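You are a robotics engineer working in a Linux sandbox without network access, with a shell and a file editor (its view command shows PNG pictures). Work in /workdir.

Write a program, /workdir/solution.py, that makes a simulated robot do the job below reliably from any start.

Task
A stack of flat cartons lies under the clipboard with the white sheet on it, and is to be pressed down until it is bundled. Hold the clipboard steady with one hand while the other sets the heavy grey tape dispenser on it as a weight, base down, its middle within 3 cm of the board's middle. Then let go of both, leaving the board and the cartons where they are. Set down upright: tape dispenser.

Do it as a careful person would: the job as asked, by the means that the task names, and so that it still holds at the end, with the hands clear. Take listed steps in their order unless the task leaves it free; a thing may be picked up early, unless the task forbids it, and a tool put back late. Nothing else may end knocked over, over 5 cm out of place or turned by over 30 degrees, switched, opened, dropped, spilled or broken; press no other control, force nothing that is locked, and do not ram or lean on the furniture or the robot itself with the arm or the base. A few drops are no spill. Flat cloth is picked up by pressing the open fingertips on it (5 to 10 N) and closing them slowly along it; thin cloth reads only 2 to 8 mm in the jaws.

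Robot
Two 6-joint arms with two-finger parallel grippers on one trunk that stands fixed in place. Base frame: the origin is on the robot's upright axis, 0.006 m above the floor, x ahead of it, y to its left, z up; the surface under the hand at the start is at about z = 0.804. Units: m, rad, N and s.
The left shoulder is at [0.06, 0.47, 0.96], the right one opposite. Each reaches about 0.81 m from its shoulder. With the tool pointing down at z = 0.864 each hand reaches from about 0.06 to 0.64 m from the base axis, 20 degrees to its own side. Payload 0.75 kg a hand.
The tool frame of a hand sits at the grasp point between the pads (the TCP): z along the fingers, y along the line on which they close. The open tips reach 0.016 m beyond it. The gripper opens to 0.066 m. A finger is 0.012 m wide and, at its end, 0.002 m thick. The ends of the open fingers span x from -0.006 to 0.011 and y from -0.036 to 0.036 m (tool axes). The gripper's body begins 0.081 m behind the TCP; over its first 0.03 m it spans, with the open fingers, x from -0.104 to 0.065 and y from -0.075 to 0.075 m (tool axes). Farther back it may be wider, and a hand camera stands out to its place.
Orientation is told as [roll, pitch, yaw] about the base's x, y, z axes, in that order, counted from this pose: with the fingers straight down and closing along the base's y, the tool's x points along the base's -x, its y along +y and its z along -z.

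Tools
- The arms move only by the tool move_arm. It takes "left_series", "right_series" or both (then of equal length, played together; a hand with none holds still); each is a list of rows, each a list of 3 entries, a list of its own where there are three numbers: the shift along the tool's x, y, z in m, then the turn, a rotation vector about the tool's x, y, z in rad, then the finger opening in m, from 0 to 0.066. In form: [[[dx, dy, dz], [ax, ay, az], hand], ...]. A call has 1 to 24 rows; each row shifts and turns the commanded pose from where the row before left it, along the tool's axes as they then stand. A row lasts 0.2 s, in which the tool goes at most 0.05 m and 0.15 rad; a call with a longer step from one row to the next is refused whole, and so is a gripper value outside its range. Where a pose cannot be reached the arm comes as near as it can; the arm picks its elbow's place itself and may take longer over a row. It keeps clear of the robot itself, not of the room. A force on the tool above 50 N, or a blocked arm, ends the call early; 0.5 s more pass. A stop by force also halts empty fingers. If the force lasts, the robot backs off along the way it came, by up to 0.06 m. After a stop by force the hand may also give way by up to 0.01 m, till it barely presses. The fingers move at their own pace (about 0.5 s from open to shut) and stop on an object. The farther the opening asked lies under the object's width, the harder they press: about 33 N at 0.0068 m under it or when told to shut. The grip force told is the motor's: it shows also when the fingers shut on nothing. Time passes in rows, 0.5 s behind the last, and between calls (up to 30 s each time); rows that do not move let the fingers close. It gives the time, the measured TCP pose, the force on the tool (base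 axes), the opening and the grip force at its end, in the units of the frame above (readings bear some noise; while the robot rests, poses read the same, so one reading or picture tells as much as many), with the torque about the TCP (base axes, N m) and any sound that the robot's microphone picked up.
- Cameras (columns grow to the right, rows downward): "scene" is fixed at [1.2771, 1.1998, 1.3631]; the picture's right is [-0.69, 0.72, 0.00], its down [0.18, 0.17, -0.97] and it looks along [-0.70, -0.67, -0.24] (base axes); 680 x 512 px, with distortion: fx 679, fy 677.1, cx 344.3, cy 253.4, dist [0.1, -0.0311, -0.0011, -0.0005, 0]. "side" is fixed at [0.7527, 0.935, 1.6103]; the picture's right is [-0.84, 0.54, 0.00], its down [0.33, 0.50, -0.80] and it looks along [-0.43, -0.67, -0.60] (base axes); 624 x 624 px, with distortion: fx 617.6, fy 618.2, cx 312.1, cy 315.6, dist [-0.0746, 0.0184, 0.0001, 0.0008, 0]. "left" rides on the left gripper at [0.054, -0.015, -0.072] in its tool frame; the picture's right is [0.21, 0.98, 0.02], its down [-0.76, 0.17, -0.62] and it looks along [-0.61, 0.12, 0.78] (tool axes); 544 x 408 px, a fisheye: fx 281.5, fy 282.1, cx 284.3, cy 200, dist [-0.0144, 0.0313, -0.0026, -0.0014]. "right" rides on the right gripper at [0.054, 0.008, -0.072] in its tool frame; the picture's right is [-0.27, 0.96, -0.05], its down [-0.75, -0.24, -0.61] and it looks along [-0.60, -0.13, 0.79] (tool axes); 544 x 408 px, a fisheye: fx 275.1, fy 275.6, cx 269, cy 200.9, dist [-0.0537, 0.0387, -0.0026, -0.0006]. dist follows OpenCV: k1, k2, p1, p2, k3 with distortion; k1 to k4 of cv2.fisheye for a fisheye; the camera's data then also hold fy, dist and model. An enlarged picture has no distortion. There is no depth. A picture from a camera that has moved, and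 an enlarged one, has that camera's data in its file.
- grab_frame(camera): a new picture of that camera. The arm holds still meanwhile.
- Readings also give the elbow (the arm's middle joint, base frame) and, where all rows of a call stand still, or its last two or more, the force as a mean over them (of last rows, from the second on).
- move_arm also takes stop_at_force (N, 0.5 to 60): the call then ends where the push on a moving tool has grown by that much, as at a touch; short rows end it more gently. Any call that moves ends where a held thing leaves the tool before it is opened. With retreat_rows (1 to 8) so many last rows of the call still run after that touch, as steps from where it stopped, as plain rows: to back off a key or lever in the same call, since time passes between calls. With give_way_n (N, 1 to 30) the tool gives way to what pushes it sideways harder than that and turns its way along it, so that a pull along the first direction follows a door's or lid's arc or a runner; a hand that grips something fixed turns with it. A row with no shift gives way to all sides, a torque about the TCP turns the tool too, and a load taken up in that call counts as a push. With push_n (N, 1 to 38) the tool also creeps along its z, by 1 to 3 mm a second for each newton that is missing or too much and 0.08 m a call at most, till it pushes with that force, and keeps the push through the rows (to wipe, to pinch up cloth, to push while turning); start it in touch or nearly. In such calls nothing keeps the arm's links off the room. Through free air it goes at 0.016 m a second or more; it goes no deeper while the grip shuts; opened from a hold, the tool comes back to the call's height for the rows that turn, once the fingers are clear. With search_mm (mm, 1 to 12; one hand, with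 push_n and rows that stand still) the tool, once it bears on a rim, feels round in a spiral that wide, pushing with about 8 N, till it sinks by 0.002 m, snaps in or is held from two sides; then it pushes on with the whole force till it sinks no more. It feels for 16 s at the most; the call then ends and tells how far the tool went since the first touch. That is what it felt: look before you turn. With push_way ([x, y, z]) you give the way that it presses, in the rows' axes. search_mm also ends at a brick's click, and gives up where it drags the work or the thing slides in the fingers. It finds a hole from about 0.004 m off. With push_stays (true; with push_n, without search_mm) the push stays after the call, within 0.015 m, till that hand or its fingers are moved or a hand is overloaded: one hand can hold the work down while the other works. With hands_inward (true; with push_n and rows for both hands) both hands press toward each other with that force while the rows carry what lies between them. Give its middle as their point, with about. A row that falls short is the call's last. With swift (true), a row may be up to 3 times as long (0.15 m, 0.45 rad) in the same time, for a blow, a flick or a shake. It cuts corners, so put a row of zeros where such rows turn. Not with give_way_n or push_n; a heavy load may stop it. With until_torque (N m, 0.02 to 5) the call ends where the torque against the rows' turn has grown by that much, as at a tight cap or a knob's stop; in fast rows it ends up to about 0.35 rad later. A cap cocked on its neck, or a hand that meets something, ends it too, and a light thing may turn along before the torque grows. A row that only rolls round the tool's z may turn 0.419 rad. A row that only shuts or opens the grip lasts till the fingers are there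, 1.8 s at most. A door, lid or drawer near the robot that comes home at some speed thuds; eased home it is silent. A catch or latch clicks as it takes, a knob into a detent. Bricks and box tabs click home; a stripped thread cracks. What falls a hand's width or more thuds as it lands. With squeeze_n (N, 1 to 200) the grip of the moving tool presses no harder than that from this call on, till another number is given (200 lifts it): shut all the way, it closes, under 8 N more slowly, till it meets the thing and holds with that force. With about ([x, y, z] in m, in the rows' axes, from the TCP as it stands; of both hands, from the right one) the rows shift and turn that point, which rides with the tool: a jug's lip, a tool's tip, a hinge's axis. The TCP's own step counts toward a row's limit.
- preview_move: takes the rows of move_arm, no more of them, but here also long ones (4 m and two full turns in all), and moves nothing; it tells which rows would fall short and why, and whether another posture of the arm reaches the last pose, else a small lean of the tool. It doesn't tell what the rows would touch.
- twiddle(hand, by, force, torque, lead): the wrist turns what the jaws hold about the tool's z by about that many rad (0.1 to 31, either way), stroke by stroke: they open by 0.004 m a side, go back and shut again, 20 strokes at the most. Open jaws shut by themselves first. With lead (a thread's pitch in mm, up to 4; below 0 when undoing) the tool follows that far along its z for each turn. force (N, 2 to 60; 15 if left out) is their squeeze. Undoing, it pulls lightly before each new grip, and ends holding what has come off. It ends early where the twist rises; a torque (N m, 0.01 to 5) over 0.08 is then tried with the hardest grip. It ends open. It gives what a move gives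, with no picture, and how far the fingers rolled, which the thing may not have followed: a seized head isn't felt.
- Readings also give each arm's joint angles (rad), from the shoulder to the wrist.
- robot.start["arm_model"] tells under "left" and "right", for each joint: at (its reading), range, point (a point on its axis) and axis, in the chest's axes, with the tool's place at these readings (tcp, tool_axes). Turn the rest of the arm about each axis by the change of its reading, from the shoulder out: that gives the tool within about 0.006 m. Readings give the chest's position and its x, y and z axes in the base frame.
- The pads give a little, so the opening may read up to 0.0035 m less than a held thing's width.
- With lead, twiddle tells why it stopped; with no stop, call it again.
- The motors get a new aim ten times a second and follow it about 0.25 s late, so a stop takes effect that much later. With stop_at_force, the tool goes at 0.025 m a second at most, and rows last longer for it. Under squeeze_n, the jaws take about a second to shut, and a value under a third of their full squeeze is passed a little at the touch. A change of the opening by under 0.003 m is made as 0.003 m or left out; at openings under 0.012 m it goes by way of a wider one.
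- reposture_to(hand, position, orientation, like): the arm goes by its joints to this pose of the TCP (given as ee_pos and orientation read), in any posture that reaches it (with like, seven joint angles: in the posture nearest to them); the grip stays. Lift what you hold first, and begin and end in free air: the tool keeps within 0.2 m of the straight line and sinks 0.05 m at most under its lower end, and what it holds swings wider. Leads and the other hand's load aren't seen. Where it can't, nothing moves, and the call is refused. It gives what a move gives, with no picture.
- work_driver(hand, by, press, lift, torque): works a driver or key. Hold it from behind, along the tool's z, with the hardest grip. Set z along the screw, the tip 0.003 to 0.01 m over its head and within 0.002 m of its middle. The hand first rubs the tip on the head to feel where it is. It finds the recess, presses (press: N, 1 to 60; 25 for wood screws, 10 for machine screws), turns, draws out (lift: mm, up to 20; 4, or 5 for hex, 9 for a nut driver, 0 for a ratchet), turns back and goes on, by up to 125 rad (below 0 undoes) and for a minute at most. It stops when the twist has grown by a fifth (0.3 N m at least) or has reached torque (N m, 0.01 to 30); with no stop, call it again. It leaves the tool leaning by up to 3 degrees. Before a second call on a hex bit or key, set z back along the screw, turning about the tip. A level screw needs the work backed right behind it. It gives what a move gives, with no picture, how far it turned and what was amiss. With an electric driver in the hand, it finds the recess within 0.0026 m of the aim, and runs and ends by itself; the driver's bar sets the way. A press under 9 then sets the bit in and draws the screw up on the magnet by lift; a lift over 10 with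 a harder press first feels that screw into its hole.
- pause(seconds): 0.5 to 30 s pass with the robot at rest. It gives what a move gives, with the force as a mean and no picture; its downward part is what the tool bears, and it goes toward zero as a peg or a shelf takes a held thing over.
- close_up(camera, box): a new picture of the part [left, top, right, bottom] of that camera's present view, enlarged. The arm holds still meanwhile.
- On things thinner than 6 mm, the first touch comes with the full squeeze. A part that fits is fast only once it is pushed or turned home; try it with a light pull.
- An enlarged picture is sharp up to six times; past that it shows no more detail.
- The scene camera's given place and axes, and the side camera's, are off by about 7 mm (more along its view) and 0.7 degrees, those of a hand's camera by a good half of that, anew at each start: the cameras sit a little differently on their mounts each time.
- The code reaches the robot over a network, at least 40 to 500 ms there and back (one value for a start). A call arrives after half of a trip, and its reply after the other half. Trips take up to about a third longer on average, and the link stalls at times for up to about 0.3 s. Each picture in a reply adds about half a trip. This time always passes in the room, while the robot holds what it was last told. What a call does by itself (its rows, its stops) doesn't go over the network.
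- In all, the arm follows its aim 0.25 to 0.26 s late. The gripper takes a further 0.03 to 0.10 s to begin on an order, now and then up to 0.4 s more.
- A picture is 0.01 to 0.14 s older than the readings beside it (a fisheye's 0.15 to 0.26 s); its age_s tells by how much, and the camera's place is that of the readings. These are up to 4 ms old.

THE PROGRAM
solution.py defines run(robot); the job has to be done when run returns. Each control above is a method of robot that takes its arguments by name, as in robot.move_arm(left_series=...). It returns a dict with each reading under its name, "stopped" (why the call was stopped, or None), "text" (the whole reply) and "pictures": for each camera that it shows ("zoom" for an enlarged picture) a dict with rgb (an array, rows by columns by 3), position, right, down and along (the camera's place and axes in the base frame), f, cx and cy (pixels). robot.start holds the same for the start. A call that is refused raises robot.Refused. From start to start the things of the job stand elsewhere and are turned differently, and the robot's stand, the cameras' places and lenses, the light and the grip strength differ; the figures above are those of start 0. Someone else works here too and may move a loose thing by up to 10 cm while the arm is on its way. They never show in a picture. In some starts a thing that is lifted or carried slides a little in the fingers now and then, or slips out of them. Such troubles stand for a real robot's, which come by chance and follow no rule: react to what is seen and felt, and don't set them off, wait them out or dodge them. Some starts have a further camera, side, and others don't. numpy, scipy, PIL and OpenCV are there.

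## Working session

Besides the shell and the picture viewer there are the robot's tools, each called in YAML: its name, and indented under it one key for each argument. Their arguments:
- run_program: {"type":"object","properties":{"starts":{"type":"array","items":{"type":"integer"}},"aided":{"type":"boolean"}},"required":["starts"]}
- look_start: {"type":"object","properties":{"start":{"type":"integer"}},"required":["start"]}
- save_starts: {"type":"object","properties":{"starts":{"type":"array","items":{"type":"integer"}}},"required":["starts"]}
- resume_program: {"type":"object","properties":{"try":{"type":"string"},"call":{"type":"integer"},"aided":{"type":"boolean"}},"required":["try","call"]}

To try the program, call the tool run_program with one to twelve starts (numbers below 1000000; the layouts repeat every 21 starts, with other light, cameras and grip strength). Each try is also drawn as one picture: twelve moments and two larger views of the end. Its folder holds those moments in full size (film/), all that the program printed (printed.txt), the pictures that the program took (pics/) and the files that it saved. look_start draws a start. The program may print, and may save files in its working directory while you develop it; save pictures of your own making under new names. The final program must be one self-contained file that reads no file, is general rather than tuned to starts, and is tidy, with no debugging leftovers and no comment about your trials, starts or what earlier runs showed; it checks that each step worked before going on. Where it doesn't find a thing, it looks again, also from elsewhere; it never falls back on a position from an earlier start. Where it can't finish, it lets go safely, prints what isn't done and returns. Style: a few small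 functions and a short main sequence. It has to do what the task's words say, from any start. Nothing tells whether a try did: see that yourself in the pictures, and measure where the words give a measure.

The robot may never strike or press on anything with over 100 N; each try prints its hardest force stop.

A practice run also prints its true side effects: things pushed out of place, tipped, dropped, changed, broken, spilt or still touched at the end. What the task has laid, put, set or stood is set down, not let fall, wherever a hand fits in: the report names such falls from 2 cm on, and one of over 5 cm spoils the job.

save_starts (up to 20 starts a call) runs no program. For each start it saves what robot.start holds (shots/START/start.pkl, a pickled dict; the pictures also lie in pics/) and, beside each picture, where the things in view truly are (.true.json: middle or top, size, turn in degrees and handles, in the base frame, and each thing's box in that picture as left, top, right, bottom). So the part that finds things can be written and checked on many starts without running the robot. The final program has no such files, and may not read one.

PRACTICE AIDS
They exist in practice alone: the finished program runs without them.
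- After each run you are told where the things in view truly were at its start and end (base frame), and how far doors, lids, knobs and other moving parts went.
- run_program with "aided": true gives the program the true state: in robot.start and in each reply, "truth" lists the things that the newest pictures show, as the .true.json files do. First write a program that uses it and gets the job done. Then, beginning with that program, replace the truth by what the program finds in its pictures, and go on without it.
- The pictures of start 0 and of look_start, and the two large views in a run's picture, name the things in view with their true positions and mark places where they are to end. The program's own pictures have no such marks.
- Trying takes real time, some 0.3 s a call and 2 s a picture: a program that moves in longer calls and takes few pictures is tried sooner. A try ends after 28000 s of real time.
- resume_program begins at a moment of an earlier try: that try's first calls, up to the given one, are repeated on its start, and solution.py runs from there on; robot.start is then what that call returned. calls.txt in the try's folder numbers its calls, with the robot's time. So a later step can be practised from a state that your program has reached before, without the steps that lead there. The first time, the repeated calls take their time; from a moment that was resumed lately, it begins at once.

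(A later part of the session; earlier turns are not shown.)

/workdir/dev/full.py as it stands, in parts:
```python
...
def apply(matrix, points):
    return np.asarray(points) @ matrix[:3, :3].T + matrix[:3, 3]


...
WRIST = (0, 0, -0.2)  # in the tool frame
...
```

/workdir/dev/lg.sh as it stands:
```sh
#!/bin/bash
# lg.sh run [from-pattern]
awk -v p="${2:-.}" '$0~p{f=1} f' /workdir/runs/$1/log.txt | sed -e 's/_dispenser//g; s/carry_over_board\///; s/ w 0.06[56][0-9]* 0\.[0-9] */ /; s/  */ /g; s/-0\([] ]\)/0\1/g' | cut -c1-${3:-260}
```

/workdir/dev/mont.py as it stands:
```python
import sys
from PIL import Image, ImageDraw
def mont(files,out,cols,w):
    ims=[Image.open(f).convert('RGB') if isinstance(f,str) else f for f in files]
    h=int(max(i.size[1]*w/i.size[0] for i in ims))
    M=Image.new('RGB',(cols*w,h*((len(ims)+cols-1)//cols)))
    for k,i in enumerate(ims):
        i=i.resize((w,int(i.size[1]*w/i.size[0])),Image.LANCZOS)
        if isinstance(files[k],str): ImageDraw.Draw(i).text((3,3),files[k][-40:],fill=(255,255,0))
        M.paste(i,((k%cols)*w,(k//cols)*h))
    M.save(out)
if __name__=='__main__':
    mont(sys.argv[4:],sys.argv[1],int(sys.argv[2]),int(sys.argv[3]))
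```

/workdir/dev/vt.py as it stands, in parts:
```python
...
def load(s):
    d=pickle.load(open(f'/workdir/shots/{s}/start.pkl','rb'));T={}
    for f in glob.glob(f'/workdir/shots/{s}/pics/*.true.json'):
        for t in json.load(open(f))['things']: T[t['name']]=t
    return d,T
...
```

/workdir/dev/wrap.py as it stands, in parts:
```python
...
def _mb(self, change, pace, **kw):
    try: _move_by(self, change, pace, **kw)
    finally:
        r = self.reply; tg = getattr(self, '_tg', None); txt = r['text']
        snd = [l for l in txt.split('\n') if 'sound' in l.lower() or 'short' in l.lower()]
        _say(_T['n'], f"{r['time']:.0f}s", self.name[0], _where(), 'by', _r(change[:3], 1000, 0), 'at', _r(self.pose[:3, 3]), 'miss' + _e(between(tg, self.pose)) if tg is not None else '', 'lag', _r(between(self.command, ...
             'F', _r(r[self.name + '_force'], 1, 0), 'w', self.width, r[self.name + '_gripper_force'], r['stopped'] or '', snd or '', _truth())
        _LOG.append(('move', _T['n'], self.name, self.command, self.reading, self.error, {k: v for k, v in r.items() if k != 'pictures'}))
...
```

```bash
cd /workdir && dev/lg.sh 011_start17 weigh_down 330
```

```text
16 44s l weigh_down/locate by [224 -477 -97] at [549.4 248.4 952.9] miss[0.5 4.2 -2.6][1.2 0.1 0.3] lag [1 4 -3] F [-21 9 -5] 
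 FIT 17 weigh_down/locate [0.89 0.99] views [-4.1 12.8 5.0][-2.3 0.2 -2.4] things [581.9 166.4 795.5]y-102.9 t0.0 s1.055 [532.6 -52.6 896.8]y-87.7 t0.0 s1.055 
19 53s l weigh_down/move_to_middle/grasp by [39 -84 -60] at [583.9 174.7 895.5] miss[-0.5 -2.4 -2.4][0.5 1.1 -1.1] lag [0 2 -5] F [-29 9 1] 
 FIT 20 weigh_down/move_to_middle/grasp [0.93] views [0.2 0.0 4.6][-0.4 -1.8 0.1] things [579.4 165.9 795.5]y-103.9 t0.0 s1.055 
21 56s l weigh_down/move_to_middle/grasp by [-2 4 -30] at [582.7 178.1 874.7] miss[0.2 -0.5 4.5][0.1 -0.4 -0.1] lag [0 1 -1] F [2 -1 5] 
 FIT 22 weigh_down/move_to_middle/grasp [0.91] views [0.2 0.0 -0.6][0.2 0.3 0.0] things [577.8 165.0 795.5]y-104.2 t0.0 s1.055 
23 59s l weigh_down/move_to_middle/grasp by [-2 -1 -14] at [581.4 178.3 859.1] miss[0.4 0.7 -1.1][-0.4 0.2 -0.2] lag [1 2 -2] F [4 0 4] 
24 60s l weigh_down/move_to_middle/grasp by [0 -1 -7] at [581.9 179.0 853.1] miss[0.9 1.4 0.9][0.0 0.2 0.4] lag [1 3 -1] F [-2 1 5] 
25 63s l weigh_down/move_to_middle/grasp by [-1 -1 -28] at [579.4 179.3 822.0] miss[-1.6 1.7 -3.2][0.3 0.6 -0.3] lag [0 5 -4] F [-24 8 6] 
26 65s l igh_down/move_to_middle/grasp/grip by [0 0 0] at [580.2 179.2 821.8] lag [1 5 -4] F [-22 7 6] w 0.0605 22.1 T[585 156 831] y-102.0 t0
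27 67s l weigh_down/move_to_middle/carry by [4 15 4] at [580.2 186.4 821.9] miss[-3.7 -7.3 -3.9][0.0 -0.0 -0.6] lag [-3 -2 -8] F [-8 -2 2] w 0.0605 21.3 T[585 163 831] y-103.0 t0
28 69s l weigh_down/move_to_middle/carry by [7 22 4] at [585.7 207.0 821.8] miss[-1.9 -1.3 -4.0][-0.2 0.2 -0.2] lag [-5 -4 -12] F [-9 -2 -2] w 0.0605 22.2 T[591 183 831] y-103.0 t0
29 71s l weigh_down/move_to_middle/carry by [6 16 4] at [593.0 228.7 824.8] miss[1.7 5.9 -1.0][0.5 0.4 0.6] lag [-3 2 -13] F [-31 4 1] w 0.0605 22.3 T[598 205 834] y-102.0 t0
30 73s l weigh_down/move_to_middle/carry by [2 9 1] at [594.8 238.0 825.4] miss[-0.1 0.6 -0.4][0.3 0.1 0.1] lag [-3 3 -13] F [-32 4 1] w 0.0605 22.3 T[600 214 835] y-102.0 t0
31 75s l weigh_down/move_to_middle/carry by [4 14 0] at [599.2 252.1 826.4] miss[0.6 0.2 0.6][0.0 0.2 0.1] lag [-3 3 -13] F [-30 3 0] w 0.0605 22.3 T[604 228 836] y-102.0 t0
32 78s l weigh_down/move_to_middle/carry by [-9 1 132] at [591.1 253.2 823.2] miss[-7.5 1.3 -134.9][0.5 3.1 -0.1] lag [0 0 0] F [-3 0 -1] w 0.0605 22.2 stopped in row 14 (left hand): the force on the tool passed its limit at 50 N (the readings are from after the stop); the commanded pose is now the measured one T[597 229 833] y-
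33 82s l weigh_down/move_to_middle/carry by [-1 0 135] at [584.9 255.6 824.9] miss[-13.7 3.7 -133.2][1.6 5.0 -0.1] lag [0 0 0] F [-29 4 2] w 0.0605 21.9 stopped in row 15 (left hand): the force on the tool passed its limit at 50 N (the readings are from after the stop); the commanded pose is now the measured one T[591 231 834] y
34 86s l weigh_down/move_to_middle/carry by [5 -3 133] at [579.6 257.1 825.4] miss[-19.0 5.2 -132.7][1.9 7.1 -0.3] lag [0 0 0] F [-4 0 -2] w 0.0605 22.0 stopped in row 16 (left hand): the force on the tool passed its limit at 50 N (the readings are from after the stop); the commanded pose is now the measured one T[586 233 835] y
35 90s l weigh_down/move_to_middle/carry by [11 -4 133] at [575.1 258.8 826.1] miss[-23.5 6.9 -132.0][2.4 8.5 -0.1] lag [0 0 0] F [-2 2 -1] w 0.0605 22.2 stopped in row 15 (left hand): the force on the tool passed its limit at 50 N (the readings are from after the stop); the commanded pose is now the measured one T[582 234 835] 
36 95s l weigh_down/move_to_middle/carry by [15 -6 132] at [570.6 260.7 827.6] miss[-28.0 8.8 -130.5][3.2 10.2 0.1] lag [0 0 0] F [-2 0 -1] w 0.0605 22.3 stopped in row 19 (left hand): the force on the tool passed its limit at 50 N (the readings are from after the stop); the commanded pose is now the measured one T[578 236 837] 
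 FIT 38 h_down/move_to_middle/pose_in_hand [0.55 0.90 0.88 1.00] views [-0.2 -1.6 -1.3][-0.0 0.1 -0.0] [-3.0 -2.5 11.6][0.2 -0.5 0.1] things [566.2 248.6 799.9]y-103.3 t9.9 s1.055 [532.6 -52.6 896.8]y-87.7 t0.0 s1.055 
39 103s l weigh_down/move_to_middle/carry by [-49 -306 132] at [541.9 145.4 828.9] miss[20.6 190.3 -130.3][-0.8 11.2 -33.0] lag [0 0 0] F [-18 7 1] w 0.0608 22.2 stopped in row 22 (left hand): the force on the tool passed its limit at 50 N (the readings are from after the stop); the commanded pose is now the measured one T[556 1
 FIT 41 h_down/move_to_middle/pose_in_hand [0.69 0.85 0.90 1.00] views [0.6 0.9 1.1][0.0 -0.0 -0.0] [0.4 1.4 -3.9][-0.1 0.2 -0.1] things [542.1 129.1 798.6]y-79.4 t10.6 s1.055 [532.6 -52.6 896.8]y-87.7 t0.0 s1.055 T[556 124 837] y-79.0 t11
42 107s l weigh_down/move_to_middle/set_down by [0 0 -7] at [543.8 145.0 828.4] lag [2 0 6] F [-12 5 6] w 0.0608 21.6 T[558 123 836] y-79.0 t11
43 110s l _down/move_to_middle/set_down/grip by [0 0 0] at [542.9 144.4 828.0] lag [1 -1 6] F [-3 1 0] T[553 122 831] y-80.0 t0
44 111s l eigh_down/let_go_of/grip by [0 0 0] at [542.9 144.4 828.0] lag [1 -1 6] F [-4 2 0] 
45 114s l weigh_down/let_go_of by [0 0 80] at [541.2 147.8 882.8] miss[-1.7 3.4 -25.2][0.5 2.3 0.7] lag [-1 2 -19] F [2 -2 -9] T[548 125 831] y-79.0 t0
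46 116s l weigh_down/let_go_of by [2 -3 25] at [545.4 146.3 908.2] miss[2.5 1.9 0.2][-0.1 0.2 0.5] lag [2 4 -19] F [3 -1 -8] 
47 120s l weigh_down/locate by [-60 68 149] at [488.0 212.6 1060.5] miss[3.1 -1.5 3.7][-0.1 -1.9 -0.8] lag [5 3 -15] F [2 0 -8] 
 FIT 48 weigh_down/locate [0.25 0.98] views [0.1 -1.4 -4.4][0.7 2.3 -0.7] things [516.9 151.9 896.8]y-79.6 t0.0 s1.055 [532.6 -52.6 896.8]y-87.7 t0.0 s1.055 
52 130s l weigh_down/locate by [42 -14 -105] at [525.4 198.1 977.8] miss[-4.3 -0.3 22.2][-0.5 -1.7 -0.2] lag [1 3 7] F [-20 11 -3] C[540 -61 897] y-177.0 t0
53 132s l weigh_down/locate by [4 0 -22] at [529.6 198.4 955.5] miss[-0.1 0.0 -0.1][0.0 -0.2 -0.2] lag [0 3 7] F [-19 9 -1] 
 FIT 54 weigh_down/locate [0.93 0.99] views [-0.3 -0.5 -4.5][0.6 2.0 -0.3] things [542.8 134.7 795.5]y-80.1 t0.0 s1.055 [532.6 -52.6 896.8]y-87.7 t0.0 s1.055 
56 141s l weigh_down/move_to_middle/grasp by [12 -52 -53] at [543.6 142.6 898.1] miss[2.7 -3.0 0.2][-0.4 1.6 -0.7] lag [3 0 7] F [4 -2 4] 
 FIT 57 weigh_down/move_to_middle/grasp [0.88] views [0.4 -0.1 3.9][0.3 -2.0 0.1] things [538.3 135.5 795.5]y-81.8 t0.0 s1.055 
58 145s l weigh_down/move_to_middle/grasp by [-7 4 -34] at [537.8 146.9 870.1] miss[1.0 0.5 2.2][-0.3 -0.3 0.3] lag [4 0 9] F [-5 2 5] 
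 FIT 59 weigh_down/move_to_middle/grasp [0.89] views [0.0 0.2 -1.4][0.1 0.2 0.0] things [538.2 132.3 795.5]y-81.9 t0.0 s1.055 
60 148s l weigh_down/move_to_middle/grasp by [-1 -4 -11] at [536.4 146.1 856.3] miss[-0.3 2.9 -1.5][0.2 0.4 0.0] lag [4 3 8] F [-11 6 6] 
61 149s l weigh_down/move_to_middle/grasp by [0 -3 -6] at [536.0 143.4 849.1] miss[-0.7 0.2 -0.7][-0.2 0.2 -0.1] lag [3 3 7] F [-13 7 5] 
62 152s l weigh_down/move_to_middle/grasp by [1 0 -26] at [536.9 142.7 823.4] miss[0.2 -0.5 0.6][0.1 0.1 -0.1] lag [3 3 8] F [-13 6 7] 
63 153s l igh_down/move_to_middle/grasp/grip by [0 0 0] at [536.9 142.6 823.4] lag [3 3 8] F [-14 9 7] w 0.0605 22.2 T[548 124 831] y-79.0 t0
64 155s l weigh_down/move_to_middle/carry by [-2 15 4] at [534.2 146.6 823.1] miss[-0.6 -10.9 -4.3][-0.6 -0.2 -0.2] lag [3 -8 3] F [16 -12 -3] w 0.0608 21.9 T[546 128 831] y-80.0 t0
65 158s l weigh_down/move_to_middle/carry by [-2 26 4] at [530.2 171.9 823.1] miss[-2.5 -0.4 -4.3][0.0 0.1 -0.7] lag [0 -9 -1] F [13 -11 -5] w 0.0608 21.8 T[541 153 831] y-80.0 t0
66 160s l weigh_down/move_to_middle/carry by [0 15 4] at [528.2 188.0 823.0] miss[-2.4 0.8 -4.4][0.4 0.4 -0.2] lag [-2 -8 -5] F [13 -9 -6] w 0.0608 21.6 T[540 169 831] y-80.0 t0
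67 162s l weigh_down/move_to_middle/carry by [0 14 4] at [529.1 204.2 822.8] miss[0.6 2.2 -4.6][0.4 0.4 0.3] lag [-2 -6 -10] F [16 -9 -8] w 0.0608 22.0 T[541 185 831] y-79.0 t0
68 164s l weigh_down/move_to_middle/carry by [-3 13 5] at [526.1 221.5 822.9] miss[-0.3 4.6 -4.5][0.3 0.7 0.4] lag [-2 -1 -14] F [10 -6 -11] w 0.0608 22.4 T[538 203 832] y-79.0 t0
69 166s l weigh_down/move_to_middle/carry by [-2 10 5] at [523.7 232.5 822.9] miss[-0.6 0.8 -4.5][0.2 0.5 0.3] lag [-2 0 -19] F [16 -7 -15] w 0.0605 21.7 T[535 214 831] y-79.0 t0
71 175s l weigh_down/move_to_middle/carry by [1 -1 137] at [525.0 235.6 949.4] miss[0.7 3.9 -10.3][0.2 1.2 -0.0] lag [-2 4 -29] F [2 -2 -16] w 0.0605 22.1 T[535 216 959] y-80.0 t1
72 177s l weigh_down/move_to_middle/carry by [-1 -4 10] at [524.5 233.7 959.8] miss[0.2 2.0 0.1][0.3 0.3 0.1] lag [-2 6 -29] F [7 0 -14] w 0.0605 21.8 T[534 214 969] y-80.0 t0
 FIT 74 h_down/move_to_middle/pose_in_hand [0.66 0.82 0.95 1.00] views [-2.9 2.0 0.9][0.0 -0.1 0.1] [-1.0 0.2 1.7][0.0 -0.1 0.0] things [527.2 223.5 933.0]y-80.8 t0.6 s1.055 [532.6 -52.6 896.8]y-87.7 t0.0 s1.055 
76 189s l weigh_down/move_to_middle/carry by [1 -279 -1] at [528.2 -44.8 979.7] miss[3.2 0.6 21.0][1.1 -2.0 0.5] lag [2 6 -8] F [-9 11 -3] w 0.0605 21.5 T[543 -61 982] y-47.0 t2
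 FIT 78 h_down/move_to_middle/pose_in_hand [0.82 0.81 1.00 0.98] views [-0.7 -2.7 -3.4][-0.1 0.2 0.1] [1.1 -0.0 -6.1][0.0 0.3 -0.0] things [534.2 -51.9 948.3]y-47.4 t1.8 s1.055 [532.6 -52.6 896.8]y-87.7 t0.0 s1.055 
79 195s l weigh_down/move_to_middle/set_down by [-2 0 -26] at [525.7 -46.4 947.7] lag [1 4 -14] F [7 -9 0] w 0.0605 21.7 T[540 -62 951] y-48.0 t1
80 197s l weigh_down/move_to_middle/set_down by [1 2 -10] at [525.2 -46.3 942.6] lag [0 3 -9] F [4 -6 -1] w 0.0605 21.5 T[540 -61 946] y-47.0 t1
81 198s l weigh_down/move_to_middle/set_down by [1 2 -7] at [526.0 -44.6 937.3] lag [-1 3 -7] F [4 -5 0] w 0.0605 21.9 T[541 -59 940] y-47.0 t1
82 200s l weigh_down/move_to_middle/set_down by [0 0 -7] at [526.2 -44.3 933.6] lag [0 3 -4] F [2 -2 2] w 0.0605 21.6 T[541 -59 937] y-47.0 t1
83 201s l weigh_down/move_to_middle/set_down by [0 0 -7] at [526.5 -44.6 927.2] lag [0 3 -3] F [2 -2 1] w 0.0605 22.2 T[542 -59 931] y-47.0 t1
84 203s l weigh_down/move_to_middle/set_down by [0 0 -7] at [527.1 -45.1 926.9] lag [0 2 3] F [2 -3 5] w 0.0605 22.2 T[543 -60 930] y-47.0 t1
85 205s l _down/move_to_middle/set_down/grip by [0 0 0] at [527.1 -45.1 926.9] lag [0 2 3] F [-1 2 0] T[543 -59 930] y-47.0 t0
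86 206s l eigh_down/let_go_of/grip by [0 0 0] at [527.3 -44.9 926.9] lag [1 2 3] F [-3 4 0] 
87 209s l weigh_down/let_go_of by [0 0 80] at [528.0 -45.1 976.1] miss[0.7 -0.2 -30.8][1.5 1.1 0.0] lag [1 2 -28] F [1 -2 -8] 
88 211s l weigh_down/let_go_of by [-1 0 31] at [528.1 -46.6 1006.6] miss[0.8 -1.7 -0.3][-0.1 0.2 0.0] lag [2 0 -28] F [2 -2 -8] 
89 215s l weigh_down/locate by [-126 141 50] at [404.8 94.2 1070.1] miss[2.8 0.0 13.3][0.1 -2.1 -0.2] lag [5 0 -15] F [11 -11 0] 
 FIT 90 weigh_down/locate [0.74 1.00] views [-4.2 -1.4 -4.6][0.9 2.2 -0.5] things [533.4 -49.9 896.8]y-47.8 t0.0 s1.055 [532.6 -52.6 896.8]y-87.7 t0.0 s1.055 
91 218s r let_go_of_board/grip by [0 0 0] at [438.0 -207.7 894.2] lag [0 1 4] F [-2 0 0] 
92 221s r let_go_of_board by [-49 -49 4] at [388.8 -255.7 891.3] miss[0.3 1.4 -6.5][-0.1 0.8 0.1] lag [0 2 -3] F [6 5 -13] 
93 224s r let_go_of_board by [0 0 150] at [387.1 -258.4 1040.2] miss[-1.7 -2.7 -1.1][-0.1 -0.0 -0.0] lag [-2 -1 -4] F [1 0 -12] 
```

```bash
cd /workdir && ls runs/011_start17 runs/011_start17/film runs/011_start17/pics && sed -n 30,40p runs/011_start17/calls.txt | cut -c1-200
```

```text
runs/011_start17:
calls.txt
film
film.png
log.pkl
log.txt
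pics
printed.txt
solution.py

runs/011_start17/film:
00_0s.png
01_18s.png
02_41s.png
03_56s.png
04_75s.png
05_90s.png
06_110s.png
07_122s.png
08_148s.png
09_172s.png
10_209s.png
11_224s.png

runs/011_start17/pics:
000_left.json
000_left.png
000_right.json
000_right.png
000_scene.json
000_scene.png
000_side.json
000_side.png
001_left.json
001_left.png
002_right.json
002_right.png
003_scene.json
003_scene.png
004_side.json
004_side.png
008_right.json
008_right.png
009_zoom.json
009_zoom.png
010_zoom.json
010_zoom.png
013_right.json
013_right.png
021_left.json
021_left.png
025_left.json
025_left.png
028_left.json
028_left.png
048_zoom.json
048_zoom.png
050_zoom.json
050_zoom.png
053_zoom.json
053_zoom.png
054_zoom.json
054_zoom.png
063_left.json
063_left.png
064_left.json
064_left.png
065_scene.json
065_scene.png
066_side.json
066_side.png
070_left.json
070_left.png
074_left.json
074_left.png
076_left.json
076_left.png
093_zoom.json
093_zoom.png
094_zoom.json
094_zoom.png
098_zoom.json
098_zoom.png
099_zoom.json
099_zoom.png
113_left.json
113_left.png
30 73.0 s move_arm
31 74.9 s move_arm
32 78.5 s move_arm
33 82.4 s move_arm
34 86.4 s move_arm
35 90.2 s move_arm
36 94.9 s move_arm
37 95.3 s close_up
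38 95.9 s close_up
39 102.9 s move_arm
40 103.3 s close_up
```

View /workdir/runs/011_start17/film/05_90s.png

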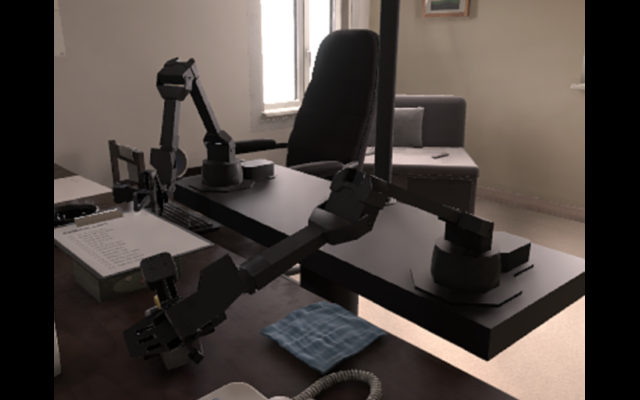

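View /workdir/runs/011_start17/pics/050_zoom.png

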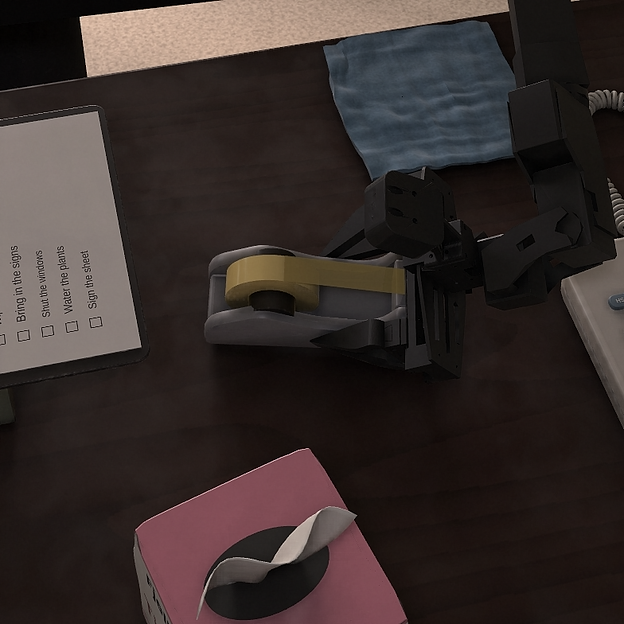

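View /workdir/runs/011_start17/pics/048_zoom.png

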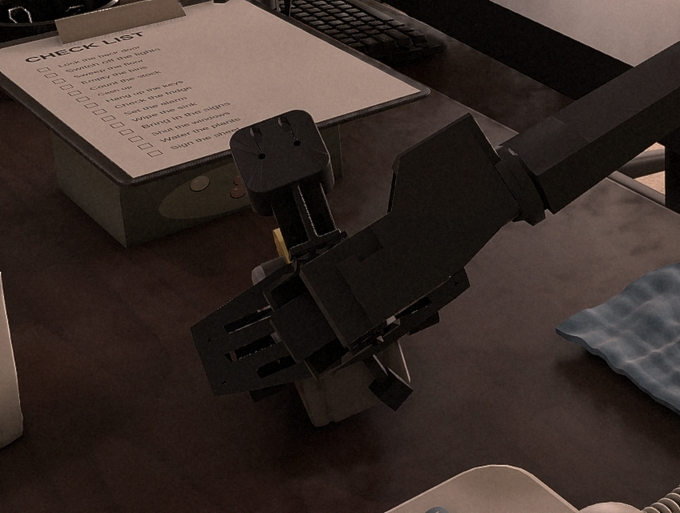

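```bash
cd /workdir && sed -i 's/    try: _move_by(self, change, pace, \*\*kw)/    try: return _move_by(self, change, pace, **kw)/' dev/wrap.py && cat > dev/t9.py <<'E'
import glob,pickle,numpy as np,sys
sys.path.insert(0,'/workdir/dev')
from full import *
R=[]
for d in sorted(glob.glob('/workdir/runs/0*')):
    try: L=pickle.load(open(d+'/log.pkl','rb'))
    except Exception: continue
    if int(d.split('/')[-1][:3])<int(sys.argv[1]): continue
    prev={}
    for e in L:
        if e[0]!='move': continue
        _,n,name,cmd,rd,err,r=e
        sh=np.array([.06,.47*(1 if name=='left' else -1),.96])
        w=norm(apply(rd,WRIST)-sh); wc=norm(apply(cmd,WRIST)-sh)
        F=norm(r[name+'_force']); R.append((w,F,r[name+'_width']<.064))
        if r['stopped'] and 'force' in r['stopped']: print(d.split('/')[-1],n,name,'w %.3f prev %.3f/%.3f'%(w,*prev.get(name,(0,0))),'width',r[name+'_width'],np.round(r[name+'_joint angles'],2),r['stopped'][:20])
        prev[name]=(w,wc)
R=np.array(R)
for a in np.arange(.3,.61,.01):
    m=(R[:,0]>=a)&(R[:,0]<a+.01)
    if m.any(): print('%.2f n %d med %.0f max %.0f'%(a,m.sum(),np.median(R[m,1]),R[m,1].max()))
E
python dev/t9.py 7; dev/lg.sh 011_start0 weigh_down 300 | grep -B3 -A3 stopped; echo; dev/lg.sh 011_start11 weigh_down 300 | grep -B3 -A6 stopped
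```

```text
007_start1 32 left w 0.549 prev 0.549/0.549 width 0.0554 [ 0.36  1.    0.    1.07  0.53  1.24 -1.74] stopped in row 8 (le
009_start20 41 left w 0.602 prev 0.601/0.602 width 0.0612 [ 0.92  1.09  0.    0.42 -0.06  0.57  0.13] stopped in row 3 (le
011_start0 32 left w 0.572 prev 0.573/0.573 width 0.0623 [ 0.19  0.84  0.    0.87  0.83  1.58 -1.74] stopped in row 7 (le
011_start11 54 left w 0.447 prev 0.447/0.446 width 0.0655 [ 0.02  0.58  0.    1.68  0.93  1.1  -2.11] stopped in row 9 (le
011_start17 32 left w 0.585 prev 0.586/0.586 width 0.0605 [ 0.13  1.16  0.    0.72  0.92  1.5  -1.79] stopped in row 14 (l
011_start17 33 left w 0.582 prev 0.585/0.585 width 0.0605 [ 0.13  1.14  0.    0.75  0.9   1.52 -1.77] stopped in row 15 (l
011_start17 34 left w 0.581 prev 0.582/0.582 width 0.0605 [ 0.13  1.13  0.    0.77  0.9   1.53 -1.75] stopped in row 16 (l
011_start17 35 left w 0.579 prev 0.581/0.581 width 0.0605 [ 0.13  1.12  0.    0.79  0.9   1.54 -1.73] stopped in row 15 (l
011_start17 36 left w 0.578 prev 0.579/0.579 width 0.0605 [ 0.13  1.11  0.    0.8   0.89  1.55 -1.71] stopped in row 19 (l
011_start17 39 left w 0.519 prev 0.578/0.578 width 0.0608 [ 0.36  0.86  0.    1.28  1.06  0.95 -1.54] stopped in row 22 (l
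0.30 n 8 med 9 max 13
0.31 n 8 med 9 max 14
0.32 n 2 med 14 max 15
0.33 n 2 med 14 max 14
0.34 n 3 med 13 max 13
0.38 n 4 med 5 max 7
0.39 n 2 med 6 max 7
0.40 n 1 med 17 max 17
0.41 n 1 med 16 max 16
0.43 n 7 med 9 max 21
0.44 n 26 med 9 max 37
0.45 n 21 med 9 max 23
0.46 n 11 med 14 max 20
0.47 n 12 med 16 max 21
0.48 n 11 med 16 max 22
0.49 n 19 med 16 max 24
0.50 n 39 med 12 max 25
0.51 n 19 med 11 max 23
0.52 n 28 med 11 max 28
0.53 n 9 med 8 max 26
0.54 n 47 med 10 max 28
0.55 n 44 med 8 max 35
0.56 n 62 med 9 max 35
0.57 n 39 med 9 max 38
0.58 n 66 med 17 max 42
0.59 n 24 med 10 max 44
0.60 n 8 med 26 max 48
28 70s l weigh_down/move_to_middle/carry by [8 23 4] at [550.9 204.5 832.3] miss[-2.3 1.7 -4.0][0.1 0.4 -0.5] lag [-4 -1 -11] F [-7 -1 0] w 0.0623 32.9 T[552 198 843] y-106.0 t0 C[527 -71 911] y178.0 t0
29 72s l weigh_down/move_to_middle/carry by [6 13 4] at [556.7 219.9 832.6] miss[-0.5 2.7 -3.7][0.4 0.3 0.4] lag [-5 1 -15] F [-19 2 -3] w 0.0623 33.0 T[558 213 843] y-105.0 t0
31 81s l weigh_down/move_to_middle/carry by [1 -3 139] at [562.4 220.9 945.9] miss[5.2 3.7 -25.5][1.3 2.9 0.8] lag [0 5 -40] F [0 0 -16] w 0.0623 33.4 T[562 215 957] y-105.0 t3
32 83s l weigh_down/move_to_middle/carry by [-5 -4 25] at [561.1 219.9 945.2] miss[3.9 2.7 -26.2][1.2 2.2 0.1] lag [0 0 0] F [-9 2 -4] w 0.0623 32.7 stopped in row 7 (left hand): the force on the tool passed its limit at 50 N (the readings are from after the stop); the commanded pose is now the meas
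33 86s l weigh_down/move_to_middle/carry by [-4 -3 26] at [557.6 221.0 942.7] miss[0.4 3.8 -28.7][1.5 2.6 0.1] lag [0 4 -29] F [27 -4 -10] w 0.0623 33.3 T[557 214 953] y-106.0 t3
34 89s l weigh_down/move_to_middle/carry by [0 -4 29] at [557.6 217.4 969.8] miss[0.4 0.2 -1.6][0.1 0.3 0.4] lag [1 4 -30] F [15 -2 -12] w 0.0623 33.2 T[557 212 981] y-105.0 t0
 FIT 36 h_down/move_to_middle/pose_in_hand [0.44 0.31 0.97 0.78] views [-1.2 -3.0 2.2][-0.0 -0.2 -0.1] [-4.9 -0.5 -0.5][-0.0 -0.2 0.1] things [553.5 210.8 938.5]y-108.1 t2.6 s1.084 [525.7 -76.3 908.0]y-92.3 t0.0 s1.084 

37 84s l weigh_down/move_to_middle/carry by [0 0 135] at [499.7 336.5 922.3] miss[-5.3 1.5 -31.4][0.3 3.6 -0.3] lag [-4 0 -27] F [0 -1 -16] w 0.0603 24.2 T[500 323 926] y-100.0 t4
38 86s l weigh_down/move_to_middle/carry by [5 -2 31] at [506.0 336.9 953.0] miss[1.0 1.9 -0.7][0.6 0.4 -0.2] lag [-3 2 -28] F [2 0 -15] w 0.0603 24.0 T[506 324 956] y-100.0 t1
 FIT 40 h_down/move_to_middle/pose_in_hand [0.87 0.68 1.00 0.98] views [-0.5 3.9 4.6][-0.7 0.1 -0.0] [0.7 7.3 -4.7][-0.5 -0.1 -0.1] things [511.4 322.3 917.1]y-99.5 t0.7 s1.040 [525.6 -36.5 893.9]y-87.9 t0.0 s1.040 
41 90s l weigh_down/move_to_middle/carry by [4 -369 12] at [510.2 326.2 968.4] miss[-0.2 357.9 3.8][0.7 -1.7 -50.6] lag [0 0 0] F [-2 -2 1] w 0.0 19.0 stopped in row 6 (left hand): the held thing left the tool; the commanded pose is now the measured one T[501 311 829] y-92.0 t0
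42 92s l eigh_down/let_go_of/grip by [0 0 0] at [509.8 327.0 968.1] lag [0 1 0] F [3 0 2] 
43 95s l weigh_down/let_go_of by [0 0 80] at [511.2 326.6 1033.2] miss[1.4 -0.4 -14.9][-0.3 1.9 -0.1] lag [1 0 -15] F [-1 -2 -8] 
44 96s l weigh_down/let_go_of by [-1 0 15] at [508.8 327.2 1048.5] miss[-1.0 0.2 0.4][0.1 0.1 -0.0] lag [0 1 -15] F [-1 0 -9] 
45 99s l weigh_down/locate by [17 44 -95] at [526.0 371.4 975.3] miss[0.4 0.7 21.3][-0.0 -1.6 -1.0] lag [0 1 7] F [4 0 7] 
46 100s l weigh_down/locate by [0 -1 -21] at [526.3 370.7 953.9] miss[0.7 -0.0 -0.1][0.1 -0.3 0.2] lag [1 1 6] F [4 1 6] 
 FIT 47 weigh_down/locate [0.87 0.89] views [3.2 -1.0 -3.3][0.1 0.7 -0.4] things [504.8 314.2 794.0]y-91.8 t0.0 s1.040 [525.6 -36.5 893.9]y-87.9 t0.0 s1.040 
--
 FIT 51 weigh_down/move_to_middle/grasp [0.87] views [0.0 0.1 -0.5][-0.4 0.1 0.0] things [502.6 313.9 794.0]y-92.1 t0.0 s1.040 
52 112s l weigh_down/move_to_middle/grasp by [0 0 -10] at [506.1 323.4 855.7] miss[3.1 0.6 1.7][0.0 -0.4 0.4] lag [3 0 8] F [2 0 8] C[518 -33 894] y-178.0 t1
53 113s l weigh_down/move_to_middle/grasp by [-3 -1 -10] at [506.0 323.8 855.5] miss[3.0 1.0 9.5][-0.6 -0.5 0.9] lag [6 1 18] F [1 2 17] 
54 115s l weigh_down/move_to_middle/grasp by [-3 -1 -37] at [509.7 321.0 855.8] miss[6.7 -1.8 36.8][-2.1 -0.7 2.1] lag [0 0 0] F [3 1 1] stopped in row 9 (left hand): the force on the tool passed its limit at 50 N (the readings are from after the stop); the commanded pose is now the measured one T[5
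55 118s l weigh_down/move_to_middle/grasp by [-7 2 -37] at [510.2 320.9 855.6] miss[7.2 -1.9 36.6][-2.0 -1.1 2.0] lag [7 -2 37] F [-11 6 35] w 0.0661 1.2 C[518 -33 894] y-178.0 t0
56 119s l eigh_down/let_go_of/grip by [0 0 0] at [510.2 320.9 855.6] lag [7 -2 37] F [-13 6 34] w 0.0661 1.1 
57 122s l weigh_down/let_go_of by [0 0 80] at [498.9 324.3 885.2] miss[-11.3 3.4 -50.4][2.3 2.3 -2.4] lag [-4 1 -14] F [-1 -1 -9] T[500 308 829] y-93.0 t0 C[518 -33 895] y-178.0 t1
58 124s l weigh_down/let_go_of by [11 -3 50] at [510.0 320.3 935.5] miss[-0.2 -0.6 -0.1][0.6 0.2 -0.2] lag [-4 1 -14] F [1 -1 -8] 
59 128s l weigh_down/locate by [-5 54 18] at [506.1 374.4 954.0] miss[1.3 0.6 0.0][-0.5 0.3 -0.4] lag [-3 1 -14] F [-1 1 -9] 
 FIT 60 weigh_down/locate [0.88 0.91] views [-2.7 -1.1 -2.1][0.0 0.1 0.3] things [502.5 310.4 794.0]y-92.3 t0.0 s1.040 [525.6 -36.5 893.9]y-87.9 t0.0 s1.040 
```

```bash
cd /workdir && dev/lg.sh 011_start11 'FIT 47' 260 | head -32; head -3 runs/011_start17/log.txt | cut -c1-200; python - <<'E'
import pickle,numpy as np
L=pickle.load(open('runs/011_start11/log.pkl','rb'))
for e in L:
    if e[0]=='move' and e[1] in (52,53,54,55): print(e[1],np.round(e[4][:3,2],2),e[6]['left_force'],e[6]['left_wrist_torque'])
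E
python dev/rl.py 2 600 011_start11:grasp 2>&1 | tail -3
```

```text
 FIT 47 weigh_down/locate [0.87 0.89] views [3.2 -1.0 -3.3][0.1 0.7 -0.4] things [504.8 314.2 794.0]y-91.8 t0.0 s1.040 [525.6 -36.5 893.9]y-87.9 t0.0 s1.040 
48 106s l weigh_down/move_to_middle/grasp by [-24 -49 -57] at [503.8 319.5 893.3] miss[-1.3 -1.7 -0.7][0.1 -0.0 -0.4] lag [0 0 6] F [5 -1 4] 
 FIT 49 weigh_down/move_to_middle/grasp [0.90] views [0.2 -0.1 2.7][0.4 -0.8 0.0] things [502.8 315.0 794.0]y-92.0 t0.0 s1.040 
50 109s l weigh_down/move_to_middle/grasp by [-1 3 -32] at [503.2 322.3 864.6] miss[0.2 0.3 0.6][-0.3 0.1 0.1] lag [0 0 6] F [4 0 6] 
 FIT 51 weigh_down/move_to_middle/grasp [0.87] views [0.0 0.1 -0.5][-0.4 0.1 0.0] things [502.6 313.9 794.0]y-92.1 t0.0 s1.040 
52 112s l weigh_down/move_to_middle/grasp by [0 0 -10] at [506.1 323.4 855.7] miss[3.1 0.6 1.7][0.0 -0.4 0.4] lag [3 0 8] F [2 0 8] C[518 -33 894] y-178.0 t1
53 113s l weigh_down/move_to_middle/grasp by [-3 -1 -10] at [506.0 323.8 855.5] miss[3.0 1.0 9.5][-0.6 -0.5 0.9] lag [6 1 18] F [1 2 17] 
54 115s l weigh_down/move_to_middle/grasp by [-3 -1 -37] at [509.7 321.0 855.8] miss[6.7 -1.8 36.8][-2.1 -0.7 2.1] lag [0 0 0] F [3 1 1] stopped in row 9 (left hand): the force on the tool passed its limit at 50 N (the readings are from after the stop); the co
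55 118s l weigh_down/move_to_middle/grasp by [-7 2 -37] at [510.2 320.9 855.6] miss[7.2 -1.9 36.6][-2.0 -1.1 2.0] lag [7 -2 37] F [-11 6 35] w 0.0661 1.2 C[518 -33 894] y-178.0 t0
56 119s l eigh_down/let_go_of/grip by [0 0 0] at [510.2 320.9 855.6] lag [7 -2 37] F [-13 6 34] w 0.0661 1.1 
57 122s l weigh_down/let_go_of by [0 0 80] at [498.9 324.3 885.2] miss[-11.3 3.4 -50.4][2.3 2.3 -2.4] lag [-4 1 -14] F [-1 -1 -9] T[500 308 829] y-93.0 t0 C[518 -33 895] y-178.0 t1
58 124s l weigh_down/let_go_of by [11 -3 50] at [510.0 320.3 935.5] miss[-0.2 -0.6 -0.1][0.6 0.2 -0.2] lag [-4 1 -14] F [1 -1 -8] 
59 128s l weigh_down/locate by [-5 54 18] at [506.1 374.4 954.0] miss[1.3 0.6 0.0][-0.5 0.3 -0.4] lag [-3 1 -14] F [-1 1 -9] 
 FIT 60 weigh_down/locate [0.88 0.91] views [-2.7 -1.1 -2.1][0.0 0.1 0.3] things [502.5 310.4 794.0]y-92.3 t0.0 s1.040 [525.6 -36.5 893.9]y-87.9 t0.0 s1.040 
62 135s l weigh_down/move_to_middle/grasp by [-1 -54 -58] at [506.5 318.0 914.2] miss[3.7 -1.4 20.2][-0.1 -2.9 0.5] lag [1 0 6] F [4 -1 6] 
63 136s l weigh_down/move_to_middle/grasp by [-4 1 -20] at [502.5 318.2 892.6] miss[-0.3 -1.2 -1.4][-0.0 0.0 0.5] lag [1 -1 5] F [-4 -2 3] 
 FIT 64 weigh_down/move_to_middle/grasp [0.87] views [0.3 0.1 3.2][-0.5 0.0 0.0] things [499.4 309.8 794.0]y-92.2 t0.0 s1.040 
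65 139s l weigh_down/move_to_middle/grasp by [-3 0 -32] at [500.5 320.2 866.0] miss[0.8 1.4 2.0][-0.0 0.3 -0.3] lag [1 0 7] F [3 0 5] 
 FIT 66 weigh_down/move_to_middle/grasp [0.90] views [0.0 -0.0 -1.2][0.5 -0.1 0.0] things [499.4 309.6 794.0]y-92.3 t0.0 s1.040 
67 142s l weigh_down/move_to_middle/grasp by [-1 -2 -11] at [500.1 319.4 854.6] miss[0.3 0.8 0.6][0.1 -0.1 -0.1] lag [2 1 8] F [4 0 5] 
68 143s l weigh_down/move_to_middle/grasp by [0 -1 -9] at [499.8 318.6 846.1] miss[0.0 -0.0 0.1][-0.1 -0.2 -0.2] lag [2 1 8] F [4 0 5] 
69 145s l weigh_down/move_to_middle/grasp by [0 0 -27] at [500.2 319.1 818.0] miss[0.4 0.5 -1.0][0.1 0.4 0.3] lag [2 2 7] F [3 0 6] 
70 146s l igh_down/move_to_middle/grasp/grip by [0 0 0] at [499.9 318.9 817.9] lag [2 1 7] F [0 1 6] w 0.0603 24.2 T[501 308 829] y-93.0 t0
72 155s l weigh_down/move_to_middle/carry by [0 0 135] at [492.6 320.3 923.1] miss[-7.3 1.4 -29.7][0.8 3.2 -0.1] lag [-6 3 -23] F [-1 0 -17] w 0.0603 23.7 T[493 309 934] y-93.0 t3 C[518 -32 895] y-178.0 t1
73 158s l weigh_down/move_to_middle/carry by [7 -1 30] at [501.3 318.9 952.0] miss[1.4 0.0 -0.8][0.3 0.4 0.2] lag [-4 3 -24] F [5 -1 -15] w 0.0603 23.5 T[501 308 963] y-93.0 t0
 FIT 75 h_down/move_to_middle/pose_in_hand [0.86 0.73 1.00 0.97] views [1.3 1.9 0.4][-0.1 0.0 0.1] [-1.0 1.3 -1.4][-0.1 -0.0 0.1] things [506.8 305.5 924.2]y-92.8 t1.0 s1.040 [525.6 -36.5 893.9]y-87.9 t0.0 s1.040 
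77 171s l weigh_down/move_to_middle/carry by [11 -350 5] at [512.1 -29.5 963.6] miss[-0.3 2.0 6.8][2.8 -1.3 -0.2] lag [-4 5 -17] F [-21 25 -10] w 0.0603 23.5 T[518 -37 971] y-48.0 t4 C[518 -33 895] y-178.0 t1
 FIT 79 h_down/move_to_middle/pose_in_hand [0.93 0.78 0.93 0.98] views [-0.5 -0.6 1.5][-0.1 -0.1 -0.1] [1.1 -0.5 -2.6][-0.1 0.1 -0.0] things [524.6 -37.6 937.1]y-47.4 t3.3 s1.040 [525.6 -36.5 893.9]y-87.9 t0.0 s1.040 
80 175s l weigh_down/move_to_middle/set_down by [1 3 -22] at [512.6 -31.0 943.0] lag [-5 1 -16] F [6 -8 1] w 0.0603 24.7 T[519 -38 951] y-47.0 t1
81 177s l weigh_down/move_to_middle/set_down by [1 4 -12] at [512.4 -26.2 930.0] lag [-6 1 -17] F [7 -9 0] w 0.0603 24.0 T[520 -33 931] y-47.0 t2
82 178s l weigh_down/move_to_middle/set_down by [1 -1 -7] at [514.2 -26.7 929.9] lag [-5 2 -10] F [1 -1 1] w 0.0603 24.4 T[522 -34 931] y-47.0 t1
83 179s l weigh_down/move_to_middle/set_down by [0 0 -7] at [514.9 -27.1 925.8] lag [-4 1 -8] F [5 -5 3] w 0.0603 23.9 T[522 -34 927] y-47.0 t1 C[519 -33 895] y-178.0 t1
 T[587 156 831] y-102.0 t0 C[539 -61 897] y-177.0 t0 s 1.05
   FIT 4 hold_board/survey [0.00 1.00 1.00 1.00] views [0.0 0.0 0.0][0.0 0.0 0.0] [-0.2 -1.1 3.6][1.2 3.1 -2.0] [-5.5 -0.7 -0.7][0.0 0.3 -0.6] [5.8 2.2 -4.2][-0.0 -0.0 -0.4] things [539.7 -56.6 896.8]
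6 20s r hold_board/pinch_board by [81 -108 -21] at [403.5 -254.8 1052.3] miss[-0.6 -0.7 5.3][-0.5 2.3 -5.2] lag [-1 -1 5] F [0 0 8] w 0.066 0.0   
52 [-0.03 -0.69 -0.72] [1.7, 0.5, 8.4] [0.35, -0.06, 0.19]
53 [-0.02 -0.7  -0.71] [0.7, 2.5, 16.8] [0.13, 0.45, -0.08]
54 [-0.   -0.72 -0.7 ] [3.1, 0.6, 1.2] [0.14, 0.0, 0.18]
55 [ 0.   -0.72 -0.7 ] [-11.4, 6.1, 34.6] [-0.53, 1.61, -0.45]
```

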